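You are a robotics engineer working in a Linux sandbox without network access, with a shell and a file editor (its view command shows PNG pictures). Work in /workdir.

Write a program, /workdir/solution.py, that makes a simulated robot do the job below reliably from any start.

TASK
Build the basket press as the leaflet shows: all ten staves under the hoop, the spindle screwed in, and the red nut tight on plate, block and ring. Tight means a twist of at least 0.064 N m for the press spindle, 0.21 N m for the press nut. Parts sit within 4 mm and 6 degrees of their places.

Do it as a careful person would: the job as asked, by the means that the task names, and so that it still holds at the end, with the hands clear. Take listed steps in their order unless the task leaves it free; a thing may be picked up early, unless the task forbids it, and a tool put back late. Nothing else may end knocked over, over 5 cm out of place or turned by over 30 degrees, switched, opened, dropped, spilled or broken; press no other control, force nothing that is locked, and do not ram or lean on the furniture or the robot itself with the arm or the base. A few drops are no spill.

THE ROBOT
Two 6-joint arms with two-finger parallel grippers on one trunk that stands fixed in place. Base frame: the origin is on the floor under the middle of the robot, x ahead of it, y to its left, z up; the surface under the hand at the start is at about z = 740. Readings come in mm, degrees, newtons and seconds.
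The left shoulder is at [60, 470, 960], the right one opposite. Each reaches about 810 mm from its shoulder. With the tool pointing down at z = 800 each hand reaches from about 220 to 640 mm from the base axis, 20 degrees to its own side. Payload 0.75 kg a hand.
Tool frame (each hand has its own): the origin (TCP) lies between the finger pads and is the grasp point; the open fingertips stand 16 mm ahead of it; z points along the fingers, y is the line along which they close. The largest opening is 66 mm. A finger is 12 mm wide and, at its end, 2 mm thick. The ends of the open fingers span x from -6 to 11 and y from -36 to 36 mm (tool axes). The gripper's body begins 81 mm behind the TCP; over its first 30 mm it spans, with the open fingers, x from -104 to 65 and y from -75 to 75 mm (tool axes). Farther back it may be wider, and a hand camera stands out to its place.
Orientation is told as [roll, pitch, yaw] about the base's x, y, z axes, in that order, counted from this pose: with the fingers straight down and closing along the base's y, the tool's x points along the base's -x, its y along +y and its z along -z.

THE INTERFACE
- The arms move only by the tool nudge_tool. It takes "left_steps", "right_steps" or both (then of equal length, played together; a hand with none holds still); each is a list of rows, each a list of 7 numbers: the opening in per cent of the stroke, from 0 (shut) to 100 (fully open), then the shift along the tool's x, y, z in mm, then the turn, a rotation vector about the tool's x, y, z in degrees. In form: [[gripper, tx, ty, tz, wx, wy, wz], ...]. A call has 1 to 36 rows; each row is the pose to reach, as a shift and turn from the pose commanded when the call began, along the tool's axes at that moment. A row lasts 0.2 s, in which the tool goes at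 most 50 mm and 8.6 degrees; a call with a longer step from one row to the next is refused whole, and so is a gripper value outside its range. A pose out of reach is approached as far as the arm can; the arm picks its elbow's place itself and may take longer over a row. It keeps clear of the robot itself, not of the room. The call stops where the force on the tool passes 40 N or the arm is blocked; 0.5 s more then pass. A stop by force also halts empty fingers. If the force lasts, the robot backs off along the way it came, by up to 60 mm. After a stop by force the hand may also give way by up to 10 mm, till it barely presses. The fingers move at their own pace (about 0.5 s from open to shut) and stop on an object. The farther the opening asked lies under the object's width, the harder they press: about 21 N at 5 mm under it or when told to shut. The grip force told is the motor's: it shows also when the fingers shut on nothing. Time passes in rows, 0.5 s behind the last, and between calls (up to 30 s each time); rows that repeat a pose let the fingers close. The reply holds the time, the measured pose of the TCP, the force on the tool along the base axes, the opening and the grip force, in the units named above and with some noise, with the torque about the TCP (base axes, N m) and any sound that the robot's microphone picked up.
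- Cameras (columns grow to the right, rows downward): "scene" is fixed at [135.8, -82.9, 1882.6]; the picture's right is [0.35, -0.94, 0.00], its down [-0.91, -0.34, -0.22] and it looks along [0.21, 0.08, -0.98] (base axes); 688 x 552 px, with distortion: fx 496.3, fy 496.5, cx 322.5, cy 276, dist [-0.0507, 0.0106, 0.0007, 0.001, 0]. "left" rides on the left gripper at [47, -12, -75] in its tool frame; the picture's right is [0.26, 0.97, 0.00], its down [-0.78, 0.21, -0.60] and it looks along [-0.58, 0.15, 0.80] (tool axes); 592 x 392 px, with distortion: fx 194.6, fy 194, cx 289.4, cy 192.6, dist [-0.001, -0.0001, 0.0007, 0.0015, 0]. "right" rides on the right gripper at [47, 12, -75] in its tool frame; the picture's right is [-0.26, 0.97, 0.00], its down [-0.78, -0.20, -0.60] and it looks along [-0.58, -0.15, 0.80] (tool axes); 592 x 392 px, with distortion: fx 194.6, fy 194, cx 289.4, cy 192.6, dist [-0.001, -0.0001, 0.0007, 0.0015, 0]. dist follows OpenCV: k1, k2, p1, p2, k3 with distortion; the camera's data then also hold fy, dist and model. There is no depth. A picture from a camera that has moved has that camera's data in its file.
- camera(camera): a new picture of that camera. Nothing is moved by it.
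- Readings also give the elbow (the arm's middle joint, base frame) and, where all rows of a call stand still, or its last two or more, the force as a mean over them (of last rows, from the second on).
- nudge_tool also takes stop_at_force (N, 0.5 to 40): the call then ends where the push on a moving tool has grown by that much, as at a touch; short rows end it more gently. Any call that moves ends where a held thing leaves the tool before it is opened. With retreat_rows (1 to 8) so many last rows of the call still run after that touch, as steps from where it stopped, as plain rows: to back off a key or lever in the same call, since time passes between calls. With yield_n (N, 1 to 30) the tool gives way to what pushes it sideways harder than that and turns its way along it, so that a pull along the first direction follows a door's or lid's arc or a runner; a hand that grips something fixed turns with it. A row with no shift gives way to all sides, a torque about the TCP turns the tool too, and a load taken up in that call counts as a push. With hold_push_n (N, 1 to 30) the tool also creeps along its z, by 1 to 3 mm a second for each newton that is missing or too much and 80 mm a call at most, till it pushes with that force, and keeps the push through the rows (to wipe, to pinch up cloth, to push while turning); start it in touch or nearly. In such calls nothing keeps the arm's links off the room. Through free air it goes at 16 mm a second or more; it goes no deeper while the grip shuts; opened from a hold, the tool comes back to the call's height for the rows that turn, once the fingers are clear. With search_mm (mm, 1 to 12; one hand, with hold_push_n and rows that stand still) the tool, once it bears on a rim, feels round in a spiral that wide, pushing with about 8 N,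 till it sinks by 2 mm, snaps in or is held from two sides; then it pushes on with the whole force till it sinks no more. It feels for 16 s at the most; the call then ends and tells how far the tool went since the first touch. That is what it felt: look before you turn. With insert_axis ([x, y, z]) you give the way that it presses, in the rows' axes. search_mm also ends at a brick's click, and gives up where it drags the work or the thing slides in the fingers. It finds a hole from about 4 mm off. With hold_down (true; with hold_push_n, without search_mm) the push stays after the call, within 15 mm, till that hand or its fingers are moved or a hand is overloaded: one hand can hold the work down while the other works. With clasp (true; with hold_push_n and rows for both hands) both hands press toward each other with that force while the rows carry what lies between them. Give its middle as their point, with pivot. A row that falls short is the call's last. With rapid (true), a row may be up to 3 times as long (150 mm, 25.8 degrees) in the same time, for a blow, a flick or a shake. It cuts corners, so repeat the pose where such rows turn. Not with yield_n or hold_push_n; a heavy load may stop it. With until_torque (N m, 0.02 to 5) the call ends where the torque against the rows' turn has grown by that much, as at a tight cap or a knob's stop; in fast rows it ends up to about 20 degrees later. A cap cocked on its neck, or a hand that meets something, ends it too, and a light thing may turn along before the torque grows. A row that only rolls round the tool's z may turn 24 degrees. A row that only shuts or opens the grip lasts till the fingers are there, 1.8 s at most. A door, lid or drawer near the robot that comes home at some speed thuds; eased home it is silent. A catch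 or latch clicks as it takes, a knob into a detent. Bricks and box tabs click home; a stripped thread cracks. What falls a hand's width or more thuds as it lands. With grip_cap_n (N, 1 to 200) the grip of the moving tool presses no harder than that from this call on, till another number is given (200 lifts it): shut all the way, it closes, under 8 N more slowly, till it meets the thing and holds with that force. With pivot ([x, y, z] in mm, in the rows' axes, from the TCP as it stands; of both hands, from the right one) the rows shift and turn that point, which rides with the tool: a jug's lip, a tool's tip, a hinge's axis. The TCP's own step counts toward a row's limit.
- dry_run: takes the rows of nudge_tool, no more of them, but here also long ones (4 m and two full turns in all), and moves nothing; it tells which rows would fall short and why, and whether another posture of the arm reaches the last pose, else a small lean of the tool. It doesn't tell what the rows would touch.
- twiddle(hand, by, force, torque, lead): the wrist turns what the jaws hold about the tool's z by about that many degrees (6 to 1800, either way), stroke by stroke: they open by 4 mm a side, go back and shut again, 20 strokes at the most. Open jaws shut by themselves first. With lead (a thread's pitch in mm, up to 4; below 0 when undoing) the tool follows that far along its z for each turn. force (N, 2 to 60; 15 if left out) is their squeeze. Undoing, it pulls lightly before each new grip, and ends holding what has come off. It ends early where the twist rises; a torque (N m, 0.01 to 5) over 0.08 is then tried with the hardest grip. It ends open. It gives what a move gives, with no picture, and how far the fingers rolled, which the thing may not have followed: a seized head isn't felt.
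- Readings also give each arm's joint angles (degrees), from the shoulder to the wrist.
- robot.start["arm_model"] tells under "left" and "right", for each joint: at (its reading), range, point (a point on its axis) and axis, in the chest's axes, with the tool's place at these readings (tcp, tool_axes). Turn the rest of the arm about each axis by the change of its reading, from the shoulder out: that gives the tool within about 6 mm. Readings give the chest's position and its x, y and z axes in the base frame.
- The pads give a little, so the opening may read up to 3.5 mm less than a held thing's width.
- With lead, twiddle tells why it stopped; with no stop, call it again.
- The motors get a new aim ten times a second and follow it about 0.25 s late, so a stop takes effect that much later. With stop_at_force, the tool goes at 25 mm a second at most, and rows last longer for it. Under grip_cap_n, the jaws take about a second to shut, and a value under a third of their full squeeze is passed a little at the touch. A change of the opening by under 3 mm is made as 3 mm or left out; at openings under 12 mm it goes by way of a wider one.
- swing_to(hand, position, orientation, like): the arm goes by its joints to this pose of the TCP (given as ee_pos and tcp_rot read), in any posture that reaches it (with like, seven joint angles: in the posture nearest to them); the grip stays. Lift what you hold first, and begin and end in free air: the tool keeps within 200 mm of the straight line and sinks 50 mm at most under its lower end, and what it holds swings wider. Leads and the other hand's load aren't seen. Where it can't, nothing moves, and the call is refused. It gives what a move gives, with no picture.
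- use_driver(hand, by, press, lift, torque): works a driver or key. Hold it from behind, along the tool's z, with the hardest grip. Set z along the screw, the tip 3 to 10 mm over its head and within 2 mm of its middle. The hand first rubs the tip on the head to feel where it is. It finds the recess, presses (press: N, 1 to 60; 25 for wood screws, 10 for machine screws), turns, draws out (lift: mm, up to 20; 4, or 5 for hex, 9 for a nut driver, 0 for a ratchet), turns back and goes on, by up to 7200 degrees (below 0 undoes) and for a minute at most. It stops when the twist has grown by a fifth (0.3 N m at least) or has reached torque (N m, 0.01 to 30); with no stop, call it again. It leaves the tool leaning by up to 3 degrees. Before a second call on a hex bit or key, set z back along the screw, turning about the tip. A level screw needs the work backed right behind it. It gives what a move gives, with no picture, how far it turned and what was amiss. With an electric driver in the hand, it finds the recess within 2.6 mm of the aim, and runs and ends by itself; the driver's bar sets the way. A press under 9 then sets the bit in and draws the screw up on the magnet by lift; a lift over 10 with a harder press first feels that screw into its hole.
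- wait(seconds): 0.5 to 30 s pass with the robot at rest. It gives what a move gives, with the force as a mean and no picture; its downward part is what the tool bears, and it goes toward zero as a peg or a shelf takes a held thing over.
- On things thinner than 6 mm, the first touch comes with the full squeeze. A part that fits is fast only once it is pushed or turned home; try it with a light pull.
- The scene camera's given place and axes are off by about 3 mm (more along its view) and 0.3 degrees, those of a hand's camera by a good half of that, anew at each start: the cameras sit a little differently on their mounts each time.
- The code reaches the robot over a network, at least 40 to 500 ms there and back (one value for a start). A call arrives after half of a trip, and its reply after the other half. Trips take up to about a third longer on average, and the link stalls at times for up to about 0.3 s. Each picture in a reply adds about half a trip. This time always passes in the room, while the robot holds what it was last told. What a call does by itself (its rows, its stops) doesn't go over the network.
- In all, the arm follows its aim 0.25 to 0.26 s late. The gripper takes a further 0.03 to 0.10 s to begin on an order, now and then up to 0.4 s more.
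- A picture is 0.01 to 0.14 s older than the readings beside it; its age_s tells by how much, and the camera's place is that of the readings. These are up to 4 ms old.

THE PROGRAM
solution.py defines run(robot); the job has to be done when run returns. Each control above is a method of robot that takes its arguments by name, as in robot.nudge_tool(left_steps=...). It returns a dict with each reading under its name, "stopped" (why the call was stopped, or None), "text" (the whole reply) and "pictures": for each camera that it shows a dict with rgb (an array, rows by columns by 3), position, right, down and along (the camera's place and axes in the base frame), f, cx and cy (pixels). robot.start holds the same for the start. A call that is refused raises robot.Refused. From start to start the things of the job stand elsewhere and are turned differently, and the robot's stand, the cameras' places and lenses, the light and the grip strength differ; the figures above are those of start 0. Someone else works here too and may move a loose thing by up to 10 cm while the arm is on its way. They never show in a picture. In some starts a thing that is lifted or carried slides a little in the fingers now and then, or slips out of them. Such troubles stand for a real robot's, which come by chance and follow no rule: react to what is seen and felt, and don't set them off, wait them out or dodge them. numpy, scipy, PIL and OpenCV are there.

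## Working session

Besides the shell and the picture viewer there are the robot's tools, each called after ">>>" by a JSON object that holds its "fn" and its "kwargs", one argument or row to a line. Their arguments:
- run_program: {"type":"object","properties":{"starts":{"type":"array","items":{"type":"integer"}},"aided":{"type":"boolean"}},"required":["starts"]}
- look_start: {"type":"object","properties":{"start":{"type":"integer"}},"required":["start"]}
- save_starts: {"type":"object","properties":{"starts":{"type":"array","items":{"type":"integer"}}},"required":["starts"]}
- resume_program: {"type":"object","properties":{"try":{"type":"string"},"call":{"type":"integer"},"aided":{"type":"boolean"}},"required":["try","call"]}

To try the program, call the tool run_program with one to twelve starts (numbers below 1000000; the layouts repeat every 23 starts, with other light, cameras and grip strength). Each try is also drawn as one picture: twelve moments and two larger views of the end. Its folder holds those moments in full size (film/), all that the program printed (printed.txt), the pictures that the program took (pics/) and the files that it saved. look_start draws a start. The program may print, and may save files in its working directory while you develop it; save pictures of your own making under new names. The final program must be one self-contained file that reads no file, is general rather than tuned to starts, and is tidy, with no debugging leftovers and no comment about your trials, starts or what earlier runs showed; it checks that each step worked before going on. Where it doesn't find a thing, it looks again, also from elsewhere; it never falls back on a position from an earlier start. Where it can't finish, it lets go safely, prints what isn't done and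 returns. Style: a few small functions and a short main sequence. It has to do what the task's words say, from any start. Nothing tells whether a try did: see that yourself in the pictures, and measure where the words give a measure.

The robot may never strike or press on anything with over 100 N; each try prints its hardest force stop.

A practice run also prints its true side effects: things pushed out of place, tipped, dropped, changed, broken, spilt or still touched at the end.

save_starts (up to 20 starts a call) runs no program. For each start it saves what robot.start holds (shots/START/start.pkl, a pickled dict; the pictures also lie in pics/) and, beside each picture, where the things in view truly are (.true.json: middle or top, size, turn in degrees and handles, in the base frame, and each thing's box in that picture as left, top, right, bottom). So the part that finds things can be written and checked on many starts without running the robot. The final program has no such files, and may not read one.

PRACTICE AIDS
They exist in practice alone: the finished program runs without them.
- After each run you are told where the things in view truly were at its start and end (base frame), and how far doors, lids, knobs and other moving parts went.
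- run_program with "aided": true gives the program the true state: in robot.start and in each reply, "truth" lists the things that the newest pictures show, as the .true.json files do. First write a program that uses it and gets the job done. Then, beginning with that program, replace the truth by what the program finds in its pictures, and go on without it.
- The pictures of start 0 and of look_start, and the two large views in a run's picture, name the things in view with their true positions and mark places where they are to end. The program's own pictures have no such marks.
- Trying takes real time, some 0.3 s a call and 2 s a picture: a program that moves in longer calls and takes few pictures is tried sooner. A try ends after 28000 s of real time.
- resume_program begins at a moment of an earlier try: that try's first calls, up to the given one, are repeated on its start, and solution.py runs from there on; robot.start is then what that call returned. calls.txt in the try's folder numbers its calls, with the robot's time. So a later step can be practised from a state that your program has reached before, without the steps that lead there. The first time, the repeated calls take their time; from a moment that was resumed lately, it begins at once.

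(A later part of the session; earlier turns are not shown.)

>>> {"fn": "run_program", "kwargs": {
  "starts": [180,181,182,183,184,185,186,187,188,189,190,191]
}}

```text
start 180: the program ran to its end; ended at 1964 s after 972 calls; force stops 0; side effects: none; picture: runs/068_start180/film.png
truly, at the start (base frame, mm): oak stave middle [469.0, 409.0, 800.0], turned -96.0 degrees; oak stave middle [464.0, 367.0, 800.0], turned -96.0 degrees; oak stave middle [460.0, 325.0, 800.0], turned -96.0 degrees; oak stave middle [456.0, 284.0, 800.0], turned -96.0 degrees; oak stave middle [452.0, 242.0, 800.0], turned -96.0 degrees; oak stave middle [548.0, 401.0, 800.0], turned -96.0 degrees; oak stave middle [544.0, 359.0, 800.0], turned -96.0 degrees; oak stave middle [540.0, 317.0, 800.0], turned -96.0 degrees; oak stave middle [536.0, 276.0, 800.0], turned -96.0 degrees; oak stave middle [531.0, 234.0, 800.0], turned -96.0 degrees; basket hoop middle [369.0, -122.0, 749.0], turned -144.0 degrees; press plate middle [617.0, -148.0, 784.0], turned -70.0 degrees; pressure block middle [583.0, -320.0, 751.0], turned 83.0 degrees; thrust ring middle [302.0, -289.0, 745.0], turned 79.0 degrees; press spindle middle [449.0, -339.0, 819.0], turned -103.0 degrees; press nut middle [377.0, 52.0, 753.0], turned 19.0 degrees
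truly, at the end (base frame, mm): oak stave middle [488.0, 35.0, 832.0], turned 91.0 degrees; oak stave middle [528.0, -20.0, 832.0], turned 162.0 degrees; oak stave middle [592.0, 69.0, 832.0], turned 126.0 degrees; oak stave middle [499.0, 69.0, 832.0], turned -126.0 degrees; oak stave middle [527.0, 90.0, 832.0], turned -162.0 degrees; oak stave middle [499.0, 1.0, 832.0], turned 126.0 degrees; oak stave middle [563.0, -20.0, 832.0], turned 18.0 degrees; oak stave middle [592.0, 1.0, 832.0], turned 54.0 degrees; oak stave middle [563.0, 90.0, 832.0], turned 162.0 degrees; oak stave middle [603.0, 35.0, 832.0], turned -89.0 degrees; basket hoop middle [546.0, 35.0, 876.0], turned -89.0 degrees; press plate middle [545.0, 34.0, 826.0], turned -86.0 degrees; pressure block middle [545.0, 35.0, 881.0], turned 54.0 degrees; thrust ring middle [545.0, 36.0, 897.0], turned -16.0 degrees; press nut middle [545.0, 35.0, 915.0], turned 51.0 degrees; pressure gauge middle [468.0, 520.0, 790.0], turned -90.0 degrees
The press is built.

start 181: the program ran to its end; ended at 2242 s after 968 calls; force stops 0; side effects: none; picture: runs/068_start181/film.png
truly, at the start (base frame, mm): oak stave middle [539.0, 429.0, 800.0], turned -112.0 degrees; oak stave middle [523.0, 391.0, 800.0], turned -112.0 degrees; oak stave middle [507.0, 352.0, 800.0], turned -112.0 degrees; oak stave middle [491.0, 313.0, 800.0], turned -112.0 degrees; oak stave middle [475.0, 274.0, 800.0], turned -112.0 degrees; oak stave middle [613.0, 399.0, 800.0], turned -112.0 degrees; oak stave middle [597.0, 360.0, 800.0], turned -112.0 degrees; oak stave middle [581.0, 321.0, 800.0], turned -112.0 degrees; oak stave middle [565.0, 282.0, 800.0], turned -112.0 degrees; oak stave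 middle [549.0, 244.0, 800.0], turned -112.0 degrees; basket hoop middle [396.0, -3.0, 749.0], turned -177.0 degrees; press plate middle [536.0, -55.0, 784.0], turned -89.0 degrees; pressure block middle [474.0, -302.0, 751.0], turned -20.0 degrees; thrust ring middle [388.0, -274.0, 745.0], turned 173.0 degrees; press spindle middle [464.0, -187.0, 819.0], turned -85.0 degrees; press nut middle [362.0, 165.0, 753.0], turned -104.0 degrees
truly, at the end (base frame, mm): oak stave middle [591.0, 119.0, 832.0], turned -54.0 degrees; oak stave middle [563.0, 139.0, 832.0], turned -18.0 degrees; oak stave middle [527.0, 30.0, 832.0], turned -18.0 degrees; oak stave middle [487.0, 85.0, 832.0], turned -90.0 degrees; oak stave middle [603.0, 85.0, 832.0], turned 90.0 degrees; oak stave middle [498.0, 119.0, 832.0], turned -126.0 degrees; oak stave middle [563.0, 30.0, 832.0], turned -162.0 degrees; oak stave middle [527.0, 140.0, 832.0], turned 18.0 degrees; oak stave middle [592.0, 52.0, 832.0], turned -126.0 degrees; oak stave middle [499.0, 52.0, 832.0], turned -54.0 degrees; basket hoop middle [545.0, 86.0, 876.0], turned -78.0 degrees; press plate middle [544.0, 85.0, 826.0], turned -30.0 degrees; pressure block middle [545.0, 85.0, 881.0], turned -80.0 degrees; thrust ring middle [546.0, 85.0, 897.0], turned -84.0 degrees; press spindle middle [545.0, 85.0, 845.0], turned 6.0 degrees; press nut middle [545.0, 85.0, 915.0], turned 36.0 degrees
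The press is built.

start 182: the program ran to its end; ended at 3133 s after 1436 calls; force stops 0; side effects: none; picture: runs/068_start182/film.png
truly, at the start (base frame, mm): oak stave middle [455.0, 145.0, 800.0], turned -124.0 degrees; oak stave middle [432.0, 110.0, 800.0], turned -124.0 degrees; oak stave middle [409.0, 75.0, 800.0], turned -124.0 degrees; oak stave middle [386.0, 40.0, 800.0], turned -124.0 degrees; oak stave middle [362.0, 5.0, 800.0], turned -124.0 degrees; oak stave middle [522.0, 101.0, 800.0], turned -124.0 degrees; oak stave middle [499.0, 66.0, 800.0], turned -124.0 degrees; oak stave middle [475.0, 31.0, 800.0], turned -124.0 degrees; oak stave middle [452.0, -4.0, 800.0], turned -124.0 degrees; oak stave middle [429.0, -39.0, 800.0], turned -124.0 degrees; basket hoop middle [318.0, -372.0, 749.0], turned 113.0 degrees; press plate middle [555.0, -364.0, 784.0], turned 111.0 degrees; pressure block middle [764.0, -399.0, 751.0], turned -126.0 degrees; thrust ring middle [467.0, -471.0, 745.0], turned 43.0 degrees; press spindle middle [592.0, -533.0, 819.0], turned -92.0 degrees; press nut middle [329.0, -166.0, 753.0], turned -36.0 degrees
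truly, at the end (base frame, mm): oak stave middle [500.0, -197.0, 832.0], turned 126.0 degrees; oak stave middle [563.0, -220.0, 832.0], turned -162.0 degrees; oak stave middle [592.0, -199.0, 832.0], turned -126.0 degrees; oak stave middle [527.0, -111.0, 832.0], turned -161.0 degrees; oak stave middle [592.0, -131.0, 832.0], turned 126.0 degrees; oak stave middle [489.0, -165.0, 832.0], turned -90.0 degrees; oak stave middle [527.0, -220.0, 832.0], turned 162.0 degrees; oak stave middle [603.0, -165.0, 832.0], turned -90.0 degrees; oak stave middle [562.0, -111.0, 832.0], turned 162.0 degrees; oak stave middle [499.0, -131.0, 832.0], turned -126.0 degrees; basket hoop middle [546.0, -167.0, 876.0], turned -119.0 degrees; press plate middle [545.0, -166.0, 826.0], turned 123.0 degrees; pressure block middle [545.0, -166.0, 881.0], turned -21.0 degrees; thrust ring middle [545.0, -165.0, 897.0], turned -34.0 degrees; press spindle middle [545.0, -165.0, 845.0], turned 0.0 degrees; press nut middle [545.0, -165.0, 915.0], turned -47.0 degrees
Trouble with the first five staves: the stave slipped from the fingers.
Trouble with the first five staves: the fingers missed the stave.
Trouble with starting the nut: the nut is not where it was.
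Trouble with starting the nut: not found: nut.
Trouble with starting the nut: not found: nut.
Trouble with starting the nut: the nut slipped from the fingers.
The press is built.

start 183: the program ran to its end; ended at 2185 s after 763 calls; force stops 0; side effects: none; picture: runs/068_start183/film.png
truly, at the start (base frame, mm): oak stave middle [519.0, 393.0, 800.0], turned -86.0 degrees; oak stave middle [521.0, 351.0, 800.0], turned -86.0 degrees; oak stave middle [524.0, 309.0, 800.0], turned -86.0 degrees; oak stave middle [527.0, 267.0, 800.0], turned -86.0 degrees; oak stave middle [530.0, 226.0, 800.0], turned -86.0 degrees; oak stave middle [598.0, 398.0, 800.0], turned -86.0 degrees; oak stave middle [601.0, 357.0, 800.0], turned -86.0 degrees; oak stave middle [604.0, 315.0, 800.0], turned -86.0 degrees; oak stave middle [607.0, 273.0, 800.0], turned -86.0 degrees; oak stave middle [609.0, 231.0, 800.0], turned -86.0 degrees; basket hoop middle [466.0, -164.0, 749.0], turned 14.0 degrees; press plate middle [645.0, -46.0, 784.0], turned -180.0 degrees; pressure block middle [320.0, -302.0, 751.0], turned -93.0 degrees; thrust ring middle [533.0, -416.0, 745.0], turned 49.0 degrees; press spindle middle [644.0, -189.0, 819.0], turned -114.0 degrees; press nut middle [401.0, 31.0, 753.0], turned -59.0 degrees
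truly, at the end (base frame, mm): oak stave middle [528.0, 413.0, 755.0], turned -167.0 degrees; oak stave middle [591.0, 69.0, 832.0], turned 126.0 degrees; oak stave middle [527.0, 93.0, 832.0], turned -162.0 degrees; oak stave middle [591.0, 1.0, 832.0], turned 54.0 degrees; oak stave middle [563.0, -20.0, 832.0], turned -162.0 degrees; oak stave middle [498.0, 69.0, 832.0], turned -126.0 degrees; oak stave middle [527.0, -19.0, 832.0], turned -18.0 degrees; oak stave middle [488.0, 35.0, 832.0], turned -90.0 degrees; oak stave middle [562.0, 89.0, 832.0], turned -18.0 degrees; oak stave middle [602.0, 35.0, 832.0], turned -89.0 degrees; basket hoop middle [466.0, -164.0, 749.0], turned 14.0 degrees; press plate middle [645.0, -46.0, 784.0], turned -180.0 degrees; pressure block middle [320.0, -302.0, 751.0], turned -93.0 degrees; thrust ring middle [533.0, -416.0, 745.0], turned 49.0 degrees; press spindle middle [644.0, -189.0, 819.0], turned -114.0 degrees; press nut middle [401.0, 31.0, 753.0], turned -59.0 degrees
Trouble with the first five staves: the stave slipped from the fingers.
Trouble with the other five staves: neither hand can bring the stave to its place.
Trouble with the other five staves: neither hand can bring the stave to its place.
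Trouble with the other five staves: neither hand can bring the stave to its place.
Trouble with the other five staves: neither hand can bring the stave to its place.
Trouble with the other five staves: neither hand can bring the stave to its place.
Trouble with the other five staves: neither hand can bring the stave to its place.
Not done: the other five staves, the hoop, centring the hoop, starting the spindle, screwing the spindle in, the plate, the block, the ring, starting the nut, tightening the nut, the last look

start 184: the program ran to its end; ended at 2018 s after 961 calls; force stops 0; side effects: none; picture: runs/068_start184/film.png
truly, at the start (base frame, mm): oak stave middle [404.0, 340.0, 800.0], turned -91.0 degrees; oak stave middle [404.0, 298.0, 800.0], turned -91.0 degrees; oak stave middle [403.0, 256.0, 800.0], turned -91.0 degrees; oak stave middle [403.0, 214.0, 800.0], turned -91.0 degrees; oak stave middle [402.0, 172.0, 800.0], turned -91.0 degrees; oak stave middle [484.0, 340.0, 800.0], turned -91.0 degrees; oak stave middle [484.0, 298.0, 800.0], turned -91.0 degrees; oak stave middle [483.0, 256.0, 800.0], turned -91.0 degrees; oak stave middle [483.0, 214.0, 800.0], turned -91.0 degrees; oak stave middle [482.0, 172.0, 800.0], turned -91.0 degrees; basket hoop middle [598.0, -126.0, 749.0], turned -75.0 degrees; press plate middle [739.0, -366.0, 784.0], turned -80.0 degrees; pressure block middle [306.0, -347.0, 751.0], turned -99.0 degrees; thrust ring middle [333.0, -151.0, 745.0], turned -152.0 degrees; press spindle middle [482.0, -315.0, 819.0], turned -93.0 degrees; press nut middle [407.0, 50.0, 753.0], turned 139.0 degrees
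truly, at the end (base frame, mm): oak stave middle [527.0, -19.0, 832.0], turned 162.0 degrees; oak stave middle [498.0, 69.0, 832.0], turned 54.0 degrees; oak stave middle [591.0, 69.0, 832.0], turned 126.0 degrees; oak stave middle [602.0, 35.0, 832.0], turned -90.0 degrees; oak stave middle [498.0, 1.0, 832.0], turned 126.0 degrees; oak stave middle [487.0, 35.0, 832.0], turned 90.0 degrees; oak stave middle [591.0, 1.0, 832.0], turned 54.0 degrees; oak stave middle [528.0, 89.0, 832.0], turned -162.0 degrees; oak stave middle [562.0, 90.0, 832.0], turned 162.0 degrees; basket hoop middle [543.0, 35.0, 876.0], turned -74.0 degrees; press plate middle [545.0, 35.0, 826.0], turned -8.0 degrees; pressure block middle [546.0, 35.0, 881.0], turned -178.0 degrees; thrust ring middle [545.0, 35.0, 897.0], turned 89.0 degrees; press nut middle [545.0, 35.0, 915.0], turned 84.0 degrees; pressure gauge middle [468.0, 520.0, 790.0], turned -90.0 degrees; stave holder middle [426.0, 261.0, 754.0], turned -89.0 degrees
The press is built.

start 185: the program ran to its end; ended at 1941 s after 1025 calls; force stops 0; side effects: none; picture: runs/068_start185/film.png
truly, at the start (base frame, mm): oak stave middle [462.0, 387.0, 800.0], turned -60.0 degrees; oak stave middle [483.0, 350.0, 800.0], turned -60.0 degrees; oak stave middle [503.0, 314.0, 800.0], turned -60.0 degrees; oak stave middle [524.0, 277.0, 800.0], turned -60.0 degrees; oak stave middle [545.0, 241.0, 800.0], turned -60.0 degrees; oak stave middle [531.0, 426.0, 800.0], turned -60.0 degrees; oak stave middle [552.0, 390.0, 800.0], turned -60.0 degrees; oak stave middle [573.0, 353.0, 800.0], turned -60.0 degrees; oak stave middle [594.0, 317.0, 800.0], turned -60.0 degrees; oak stave middle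 [614.0, 280.0, 800.0], turned -60.0 degrees; basket hoop middle [346.0, 71.0, 749.0], turned 171.0 degrees; press plate middle [565.0, -136.0, 784.0], turned 108.0 degrees; pressure block middle [615.0, -380.0, 751.0], turned -93.0 degrees; thrust ring middle [394.0, -144.0, 745.0], turned -20.0 degrees; press spindle middle [474.0, -316.0, 819.0], turned -107.0 degrees; press nut middle [361.0, 287.0, 753.0], turned 163.0 degrees
truly, at the end (base frame, mm): oak stave middle [499.0, 68.0, 832.0], turned -126.0 degrees; oak stave middle [563.0, -19.0, 832.0], turned 18.0 degrees; oak stave middle [487.0, 35.0, 832.0], turned -90.0 degrees; oak stave middle [498.0, 2.0, 832.0], turned -54.0 degrees; oak stave middle [602.0, 35.0, 832.0], turned -90.0 degrees; oak stave middle [591.0, 69.0, 832.0], turned 127.0 degrees; oak stave middle [528.0, 90.0, 832.0], turned -162.0 degrees; oak stave middle [527.0, -19.0, 832.0], turned -18.0 degrees; oak stave middle [592.0, 1.0, 832.0], turned -126.0 degrees; oak stave middle [563.0, 90.0, 832.0], turned -18.0 degrees; basket hoop middle [545.0, 35.0, 876.0], turned 100.0 degrees; press plate middle [545.0, 35.0, 826.0], turned -176.0 degrees; pressure block middle [545.0, 35.0, 881.0], turned -3.0 degrees; thrust ring middle [545.0, 35.0, 897.0], turned 71.0 degrees; press nut middle [545.0, 35.0, 915.0], turned 34.0 degrees; pressure gauge middle [468.0, 520.0, 790.0], turned -90.0 degrees
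The press is built.

start 186: the program ran to its end; ended at 1982 s after 1087 calls; force stops 0; side effects: none; picture: runs/068_start186/film.png
truly, at the start (base frame, mm): oak stave middle [505.0, 367.0, 800.0], turned -89.0 degrees; oak stave middle [506.0, 325.0, 800.0], turned -89.0 degrees; oak stave middle [506.0, 283.0, 800.0], turned -89.0 degrees; oak stave middle [507.0, 241.0, 800.0], turned -89.0 degrees; oak stave middle [507.0, 199.0, 800.0], turned -89.0 degrees; oak stave middle [585.0, 368.0, 800.0], turned -89.0 degrees; oak stave middle [586.0, 326.0, 800.0], turned -89.0 degrees; oak stave middle [586.0, 284.0, 800.0], turned -89.0 degrees; oak stave middle [587.0, 242.0, 800.0], turned -89.0 degrees; oak stave middle [587.0, 200.0, 800.0], turned -89.0 degrees; basket hoop middle [454.0, -169.0, 749.0], turned 21.0 degrees; press plate middle [629.0, -130.0, 784.0], turned -97.0 degrees; pressure block middle [697.0, -253.0, 751.0], turned 116.0 degrees; thrust ring middle [368.0, -310.0, 745.0], turned -49.0 degrees; press spindle middle [580.0, -358.0, 819.0], turned -120.0 degrees; press nut middle [361.0, 90.0, 753.0], turned 173.0 degrees
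truly, at the end (base frame, mm): oak stave middle [488.0, 35.0, 832.0], turned 90.0 degrees; oak stave middle [591.0, 1.0, 832.0], turned 54.0 degrees; oak stave middle [592.0, 69.0, 832.0], turned 126.0 degrees; oak stave middle [528.0, 87.0, 832.0], turned -162.0 degrees; oak stave middle [563.0, 90.0, 832.0], turned 162.0 degrees; oak stave middle [563.0, -20.0, 832.0], turned 18.0 degrees; oak stave middle [527.0, -19.0, 832.0], turned -18.0 degrees; oak stave middle [499.0, 1.0, 832.0], turned -53.0 degrees; oak stave middle [501.0, 68.0, 832.0], turned -126.0 degrees; oak stave middle [600.0, 35.0, 832.0], turned -90.0 degrees; basket hoop middle [544.0, 35.0, 876.0], turned 98.0 degrees; press plate middle [545.0, 36.0, 826.0], turned -38.0 degrees; pressure block middle [545.0, 35.0, 881.0], turned 116.0 degrees; thrust ring middle [545.0, 35.0, 897.0], turned 107.0 degrees; press nut middle [545.0, 35.0, 915.0], turned -138.0 degrees; pressure gauge middle [468.0, 520.0, 790.0], turned -90.0 degrees
Trouble with the ring: the ring is not where it was.
The press is built.

start 187: the program ran to its end; ended at 4584 s after 1825 calls; force stops 0; side effects: none; picture: runs/068_start187/film.png
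truly, at the start (base frame, mm): oak stave middle [528.0, 350.0, 800.0], turned -98.0 degrees; oak stave middle [523.0, 308.0, 800.0], turned -98.0 degrees; oak stave middle [517.0, 267.0, 800.0], turned -98.0 degrees; oak stave middle [511.0, 225.0, 800.0], turned -98.0 degrees; oak stave middle [505.0, 183.0, 800.0], turned -98.0 degrees; oak stave middle [608.0, 339.0, 800.0], turned -98.0 degrees; oak stave middle [602.0, 297.0, 800.0], turned -98.0 degrees; oak stave middle [596.0, 256.0, 800.0], turned -98.0 degrees; oak stave middle [590.0, 214.0, 800.0], turned -98.0 degrees; oak stave middle [585.0, 172.0, 800.0], turned -98.0 degrees; basket hoop middle [366.0, -120.0, 749.0], turned 165.0 degrees; press plate middle [562.0, -127.0, 784.0], turned 68.0 degrees; pressure block middle [710.0, -265.0, 751.0], turned 131.0 degrees; thrust ring middle [491.0, -375.0, 745.0], turned -175.0 degrees; press spindle middle [558.0, -246.0, 819.0], turned -119.0 degrees; press nut middle [410.0, 58.0, 753.0], turned 139.0 degrees
truly, at the end (base frame, mm): oak stave middle [592.0, 2.0, 832.0], turned 54.0 degrees; oak stave middle [563.0, 90.0, 832.0], turned 162.0 degrees; oak stave middle [591.0, 69.0, 832.0], turned 126.0 degrees; oak stave middle [527.0, 89.0, 832.0], turned -162.0 degrees; oak stave middle [487.0, 35.0, 832.0], turned -90.0 degrees; oak stave middle [498.0, 69.0, 832.0], turned -126.0 degrees; oak stave middle [563.0, -19.0, 832.0], turned -162.0 degrees; oak stave middle [527.0, -20.0, 832.0], turned -18.0 degrees; oak stave middle [498.0, 1.0, 832.0], turned -54.0 degrees; oak stave middle [602.0, 35.0, 832.0], turned -89.0 degrees; basket hoop middle [544.0, 36.0, 876.0], turned -163.0 degrees; press plate middle [545.0, 35.0, 826.0],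 turned 45.0 degrees; pressure block middle [546.0, 35.0, 881.0], turned 118.0 degrees; thrust ring middle [544.0, 35.0, 897.0], turned 60.0 degrees; press spindle middle [545.0, 35.0, 845.0], turned -107.0 degrees; press nut middle [308.0, -144.0, 755.0], turned 169.0 degrees
Trouble with starting the nut: the nut slipped from the fingers.
Trouble with starting the nut: the nut is not where it was.
Trouble with starting the nut: not found: nut.
Trouble with starting the nut: the nut does not go into its place.
Trouble with starting the nut: the nut does not go into its place.
Trouble with starting the nut: the nut does not go into its place.
Not done: starting the nut, tightening the nut, the last look

start 188: the program ran to its end; ended at 2615 s after 1048 calls; force stops 0; side effects: none; picture: runs/068_start188/film.png
truly, at the start (base frame, mm): oak stave middle [410.0, 440.0, 800.0], turned -88.0 degrees; oak stave middle [411.0, 399.0, 800.0], turned -88.0 degrees; oak stave middle [412.0, 357.0, 800.0], turned -88.0 degrees; oak stave middle [414.0, 315.0, 800.0], turned -88.0 degrees; oak stave middle [415.0, 273.0, 800.0], turned -88.0 degrees; oak stave middle [490.0, 443.0, 800.0], turned -88.0 degrees; oak stave middle [491.0, 401.0, 800.0], turned -88.0 degrees; oak stave middle [492.0, 359.0, 800.0], turned -88.0 degrees; oak stave middle [494.0, 317.0, 800.0], turned -88.0 degrees; oak stave middle [495.0, 275.0, 800.0], turned -88.0 degrees; basket hoop middle [482.0, -135.0, 749.0], turned -89.0 degrees; press plate middle [627.0, -36.0, 784.0], turned -89.0 degrees; pressure block middle [459.0, -299.0, 751.0], turned -10.0 degrees; thrust ring middle [373.0, -147.0, 745.0], turned 3.0 degrees; press nut middle [347.0,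 102.0, 753.0], turned -96.0 degrees; stave holder middle [452.0, 358.0, 754.0], turned -88.0 degrees
truly, at the end (base frame, mm): oak stave middle [488.0, 85.0, 832.0], turned 90.0 degrees; oak stave middle [527.0, 30.0, 832.0], turned 162.0 degrees; oak stave middle [563.0, 30.0, 832.0], turned -162.0 degrees; oak stave middle [499.0, 119.0, 832.0], turned 54.0 degrees; oak stave middle [592.0, 119.0, 832.0], turned 127.0 degrees; oak stave middle [500.0, 52.0, 832.0], turned 126.0 degrees; oak stave middle [591.0, 51.0, 832.0], turned -126.0 degrees; oak stave middle [527.0, 140.0, 832.0], turned -162.0 degrees; oak stave middle [563.0, 140.0, 832.0], turned 162.0 degrees; oak stave middle [603.0, 85.0, 832.0], turned -90.0 degrees; basket hoop middle [547.0, 85.0, 876.0], turned 71.0 degrees; press plate middle [627.0, -36.0, 784.0], turned -89.0 degrees; pressure block middle [459.0, -299.0, 751.0], turned -10.0 degrees; thrust ring middle [373.0, -147.0, 745.0], turned 3.0 degrees; press spindle middle [248.0, 354.0, 747.0], turned 124.0 degrees; press nut middle [336.0, 98.0, 753.0], turned -94.0 degrees
Trouble with starting the spindle: the spindle slipped from the fingers.
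Trouble with starting the spindle: the spindle is not where it was.
Trouble with starting the spindle: the spindle does not go into its place.
Trouble with starting the spindle: the spindle has turned in the fingers.
Trouble with starting the spindle: neither hand can bring the spindle to its place.
Trouble with starting the spindle: neither hand can bring the spindle to its place.
Not done: starting the spindle, screwing the spindle in, the plate, the block, the ring, starting the nut, tightening the nut, the last look

start 189: the program ran to its end; ended at 2808 s after 1593 calls; force stops 1, the hardest at 40 N; side effects: none; picture: runs/068_start189/film.png
truly, at the start (base frame, mm): oak stave middle [502.0, 328.0, 800.0], turned -82.0 degrees; oak stave middle [508.0, 287.0, 800.0], turned -82.0 degrees; oak stave middle [514.0, 245.0, 800.0], turned -82.0 degrees; oak stave middle [519.0, 203.0, 800.0], turned -82.0 degrees; oak stave middle [525.0, 162.0, 800.0], turned -82.0 degrees; oak stave middle [581.0, 339.0, 800.0], turned -82.0 degrees; oak stave middle [587.0, 298.0, 800.0], turned -82.0 degrees; oak stave middle [593.0, 256.0, 800.0], turned -82.0 degrees; oak stave middle [599.0, 215.0, 800.0], turned -82.0 degrees; oak stave middle [605.0, 173.0, 800.0], turned -82.0 degrees; basket hoop middle [370.0, -87.0, 749.0], turned -19.0 degrees; press plate middle [667.0, -125.0, 784.0], turned -102.0 degrees; pressure block middle [433.0, -253.0, 751.0], turned 73.0 degrees; thrust ring middle [415.0, -359.0, 745.0], turned -57.0 degrees; press spindle middle [567.0, -266.0, 819.0], turned -99.0 degrees; press nut middle [714.0, 250.0, 753.0], turned -60.0 degrees
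truly, at the end (base frame, mm): oak stave middle [613.0, 40.0, 832.0], turned 162.0 degrees; oak stave middle [653.0, -15.0, 832.0], turned 89.0 degrees; oak stave middle [577.0, -69.0, 832.0], turned -18.0 degrees; oak stave middle [549.0, -48.0, 832.0], turned -54.0 degrees; oak stave middle [538.0, -15.0, 832.0], turned -90.0 degrees; oak stave middle [549.0, 19.0, 832.0], turned -126.0 degrees; oak stave middle [641.0, 19.0, 832.0], turned -54.0 degrees; oak stave middle [578.0, 40.0, 832.0], turned -162.0 degrees; oak stave middle [641.0, -49.0, 832.0], turned -126.0 degrees; basket hoop middle [594.0, -14.0, 876.0], turned -118.0 degrees; press plate middle [595.0, -15.0, 826.0], turned -85.0 degrees; pressure block middle [595.0, -15.0, 881.0], turned -167.0 degrees; thrust ring middle [594.0, -14.0, 897.0], turned -131.0 degrees; press nut middle [595.0, -15.0, 915.0], turned 89.0 degrees
Trouble with the first five staves: the stave does not go into its place.
Trouble with the hoop: the hoop is not where it was.
The press is built.

start 190: the program ran to its end; ended at 2063 s after 1031 calls; force stops 0; side effects: none; picture: runs/068_start190/film.png
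truly, at the start (base frame, mm): oak stave middle [578.0, 418.0, 800.0], turned -112.0 degrees; oak stave middle [562.0, 379.0, 800.0], turned -112.0 degrees; oak stave middle [546.0, 340.0, 800.0], turned -112.0 degrees; oak stave middle [531.0, 301.0, 800.0], turned -112.0 degrees; oak stave middle [515.0, 262.0, 800.0], turned -112.0 degrees; oak stave middle [652.0, 389.0, 800.0], turned -112.0 degrees; oak stave middle [636.0, 350.0, 800.0], turned -112.0 degrees; oak stave middle [621.0, 311.0, 800.0], turned -112.0 degrees; oak stave middle [605.0, 272.0, 800.0], turned -112.0 degrees; oak stave middle [589.0, 233.0, 800.0], turned -112.0 degrees; basket hoop middle [363.0, 8.0, 749.0], turned 80.0 degrees; press plate middle [583.0, -101.0, 784.0], turned -105.0 degrees; pressure block middle [434.0, -311.0, 751.0], turned -60.0 degrees; thrust ring middle [526.0, -234.0, 745.0], turned -64.0 degrees; press spindle middle [579.0, -318.0, 819.0], turned -121.0 degrees; press nut middle [412.0, 213.0, 753.0], turned -21.0 degrees
truly, at the end (base frame, mm): oak stave middle [527.0, 90.0, 832.0], turned 18.0 degrees; oak stave middle [591.0, 68.0, 832.0], turned -54.0 degrees; oak stave middle [563.0, 90.0, 832.0], turned -18.0 degrees; oak stave middle [591.0, 2.0, 832.0], turned -126.0 degrees; oak stave middle [563.0, -19.0, 832.0], turned 18.0 degrees; oak stave middle [603.0, 35.0, 832.0], turned -89.0 degrees; oak stave middle [527.0, -19.0, 832.0], turned 162.0 degrees; oak stave middle [498.0, 1.0, 832.0], turned 126.0 degrees; oak stave middle [487.0, 35.0, 832.0], turned 90.0 degrees; oak stave middle [499.0, 68.0, 832.0], turned -126.0 degrees; basket hoop middle [546.0, 35.0, 876.0], turned 52.0 degrees; press plate middle [545.0, 35.0, 826.0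], turned -122.0 degrees; pressure block middle [545.0, 34.0, 881.0], turned 75.0 degrees; thrust ring middle [545.0, 35.0, 897.0], turned 10.0 degrees; press nut middle [545.0, 35.0, 915.0], turned -131.0 degrees; pressure gauge middle [468.0, 520.0, 790.0], turned -90.0 degrees
The press is built.

start 191: the program ran to its end; ended at 2422 s after 1034 calls; force stops 0; side effects: none; picture: runs/068_start191/film.png
truly, at the start (base frame, mm): oak stave middle [493.0, 403.0, 800.0], turned -88.0 degrees; oak stave middle [495.0, 361.0, 800.0], turned -88.0 degrees; oak stave middle [496.0, 319.0, 800.0], turned -88.0 degrees; oak stave middle [497.0, 277.0, 800.0], turned -88.0 degrees; oak stave middle [499.0, 235.0, 800.0], turned -88.0 degrees; oak stave middle [573.0, 405.0, 800.0], turned -88.0 degrees; oak stave middle [575.0, 363.0, 800.0], turned -88.0 degrees; oak stave middle [576.0, 321.0, 800.0], turned -88.0 degrees; oak stave middle [577.0, 279.0, 800.0], turned -88.0 degrees; oak stave middle [579.0, 237.0, 800.0], turned -88.0 degrees; basket hoop middle [348.0, -131.0, 749.0], turned -174.0 degrees; press plate middle [587.0, -79.0, 784.0], turned 80.0 degrees; pressure block middle [498.0, -213.0, 751.0], turned -59.0 degrees; thrust ring middle [314.0, -266.0, 745.0], turned -2.0 degrees; press spindle middle [640.0, -307.0, 819.0], turned -57.0 degrees; press nut middle [347.0, 124.0, 753.0], turned -109.0 degrees
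truly, at the end (base frame, mm): oak stave middle [527.0, -20.0, 832.0], turned 162.0 degrees; oak stave middle [563.0, 90.0, 832.0], turned 162.0 degrees; oak stave middle [592.0, 69.0, 832.0], turned 127.0 degrees; oak stave middle [527.0, 90.0, 832.0], turned -162.0 degrees; oak stave middle [499.0, 1.0, 832.0], turned 126.0 degrees; oak stave middle [591.0, 1.0, 832.0], turned 54.0 degrees; oak stave middle [488.0, 35.0, 832.0], turned 90.0 degrees; oak stave middle [498.0, 69.0, 832.0], turned -126.0 degrees; oak stave middle [603.0, 35.0, 832.0], turned -90.0 degrees; basket hoop middle [546.0, 35.0, 876.0], turned 155.0 degrees; press plate middle [545.0, 35.0, 826.0], turned 66.0 degrees; pressure block middle [545.0, 36.0, 881.0], turned 27.0 degrees; thrust ring middle [546.0, 36.0, 897.0], turned 95.0 degrees; press nut middle [545.0, 35.0, 915.0], turned 29.0 degrees; pressure gauge middle [468.0, 520.0, 790.0], turned -90.0 degrees; stave holder middle [518.0, 325.0, 754.0], turned -87.0 degrees
Trouble with the hoop: the hoop is not where it was.
The press is built.
```

```bash
cd /workdir; ls runs/068_start187 runs/068_start187/film; head -5 runs/068_start187/calls.txt; wc -l runs/068_start18[378]/calls.txt; ls runs/068_start187/pics | wc -l; ls runs/068_start187/pics | tail -5; cat dev/build.py
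```

```text
runs/068_start187:
calls.txt
film
film.png
pics
printed.txt
solution.py

runs/068_start187/film:
00_0s.png
01_118s.png
02_339s.png
03_657s.png
04_1109s.png
05_1686s.png
06_2140s.png
07_2897s.png
08_3239s.png
09_3474s.png
10_4117s.png
11_4584s.png
1 4.0 s nudge_tool
2 11.3 s nudge_tool
3 11.8 s camera
4 14.9 s nudge_tool
5 15.4 s camera
  763 runs/068_start183/calls.txt
 1825 runs/068_start187/calls.txt
 1048 runs/068_start188/calls.txt
 3636 total
866
994_left.png
996_left.json
996_left.png
998_left.json
998_left.png
"build.py [final | RUN CALL] ; env EXTRA=file appended"
import glob,sys,re,os
def source(final=False,resume=None):
    s='\n\n'.join(open(f).read() for f in sorted(glob.glob('/workdir/src/*.py')))
    if final: return ''.join(l for l in s.splitlines(True) if not l.rstrip().endswith('#dbg'))
    s+=open('/workdir/dev/tail.py').read().replace('RESUME = None','RESUME = %r'%(resume,))
    return s+('\n\n'+open(os.environ['EXTRA']).read() if os.environ.get('EXTRA') else '')
if __name__=='__main__':
    a=sys.argv[1:]
    s=source(a==['final'],(a[0],int(a[1])) if len(a)==2 else None);compile(s,'solution.py','exec')
    open('/workdir/solution.py','w').write(s);print(len(s.splitlines()),'lines')
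```

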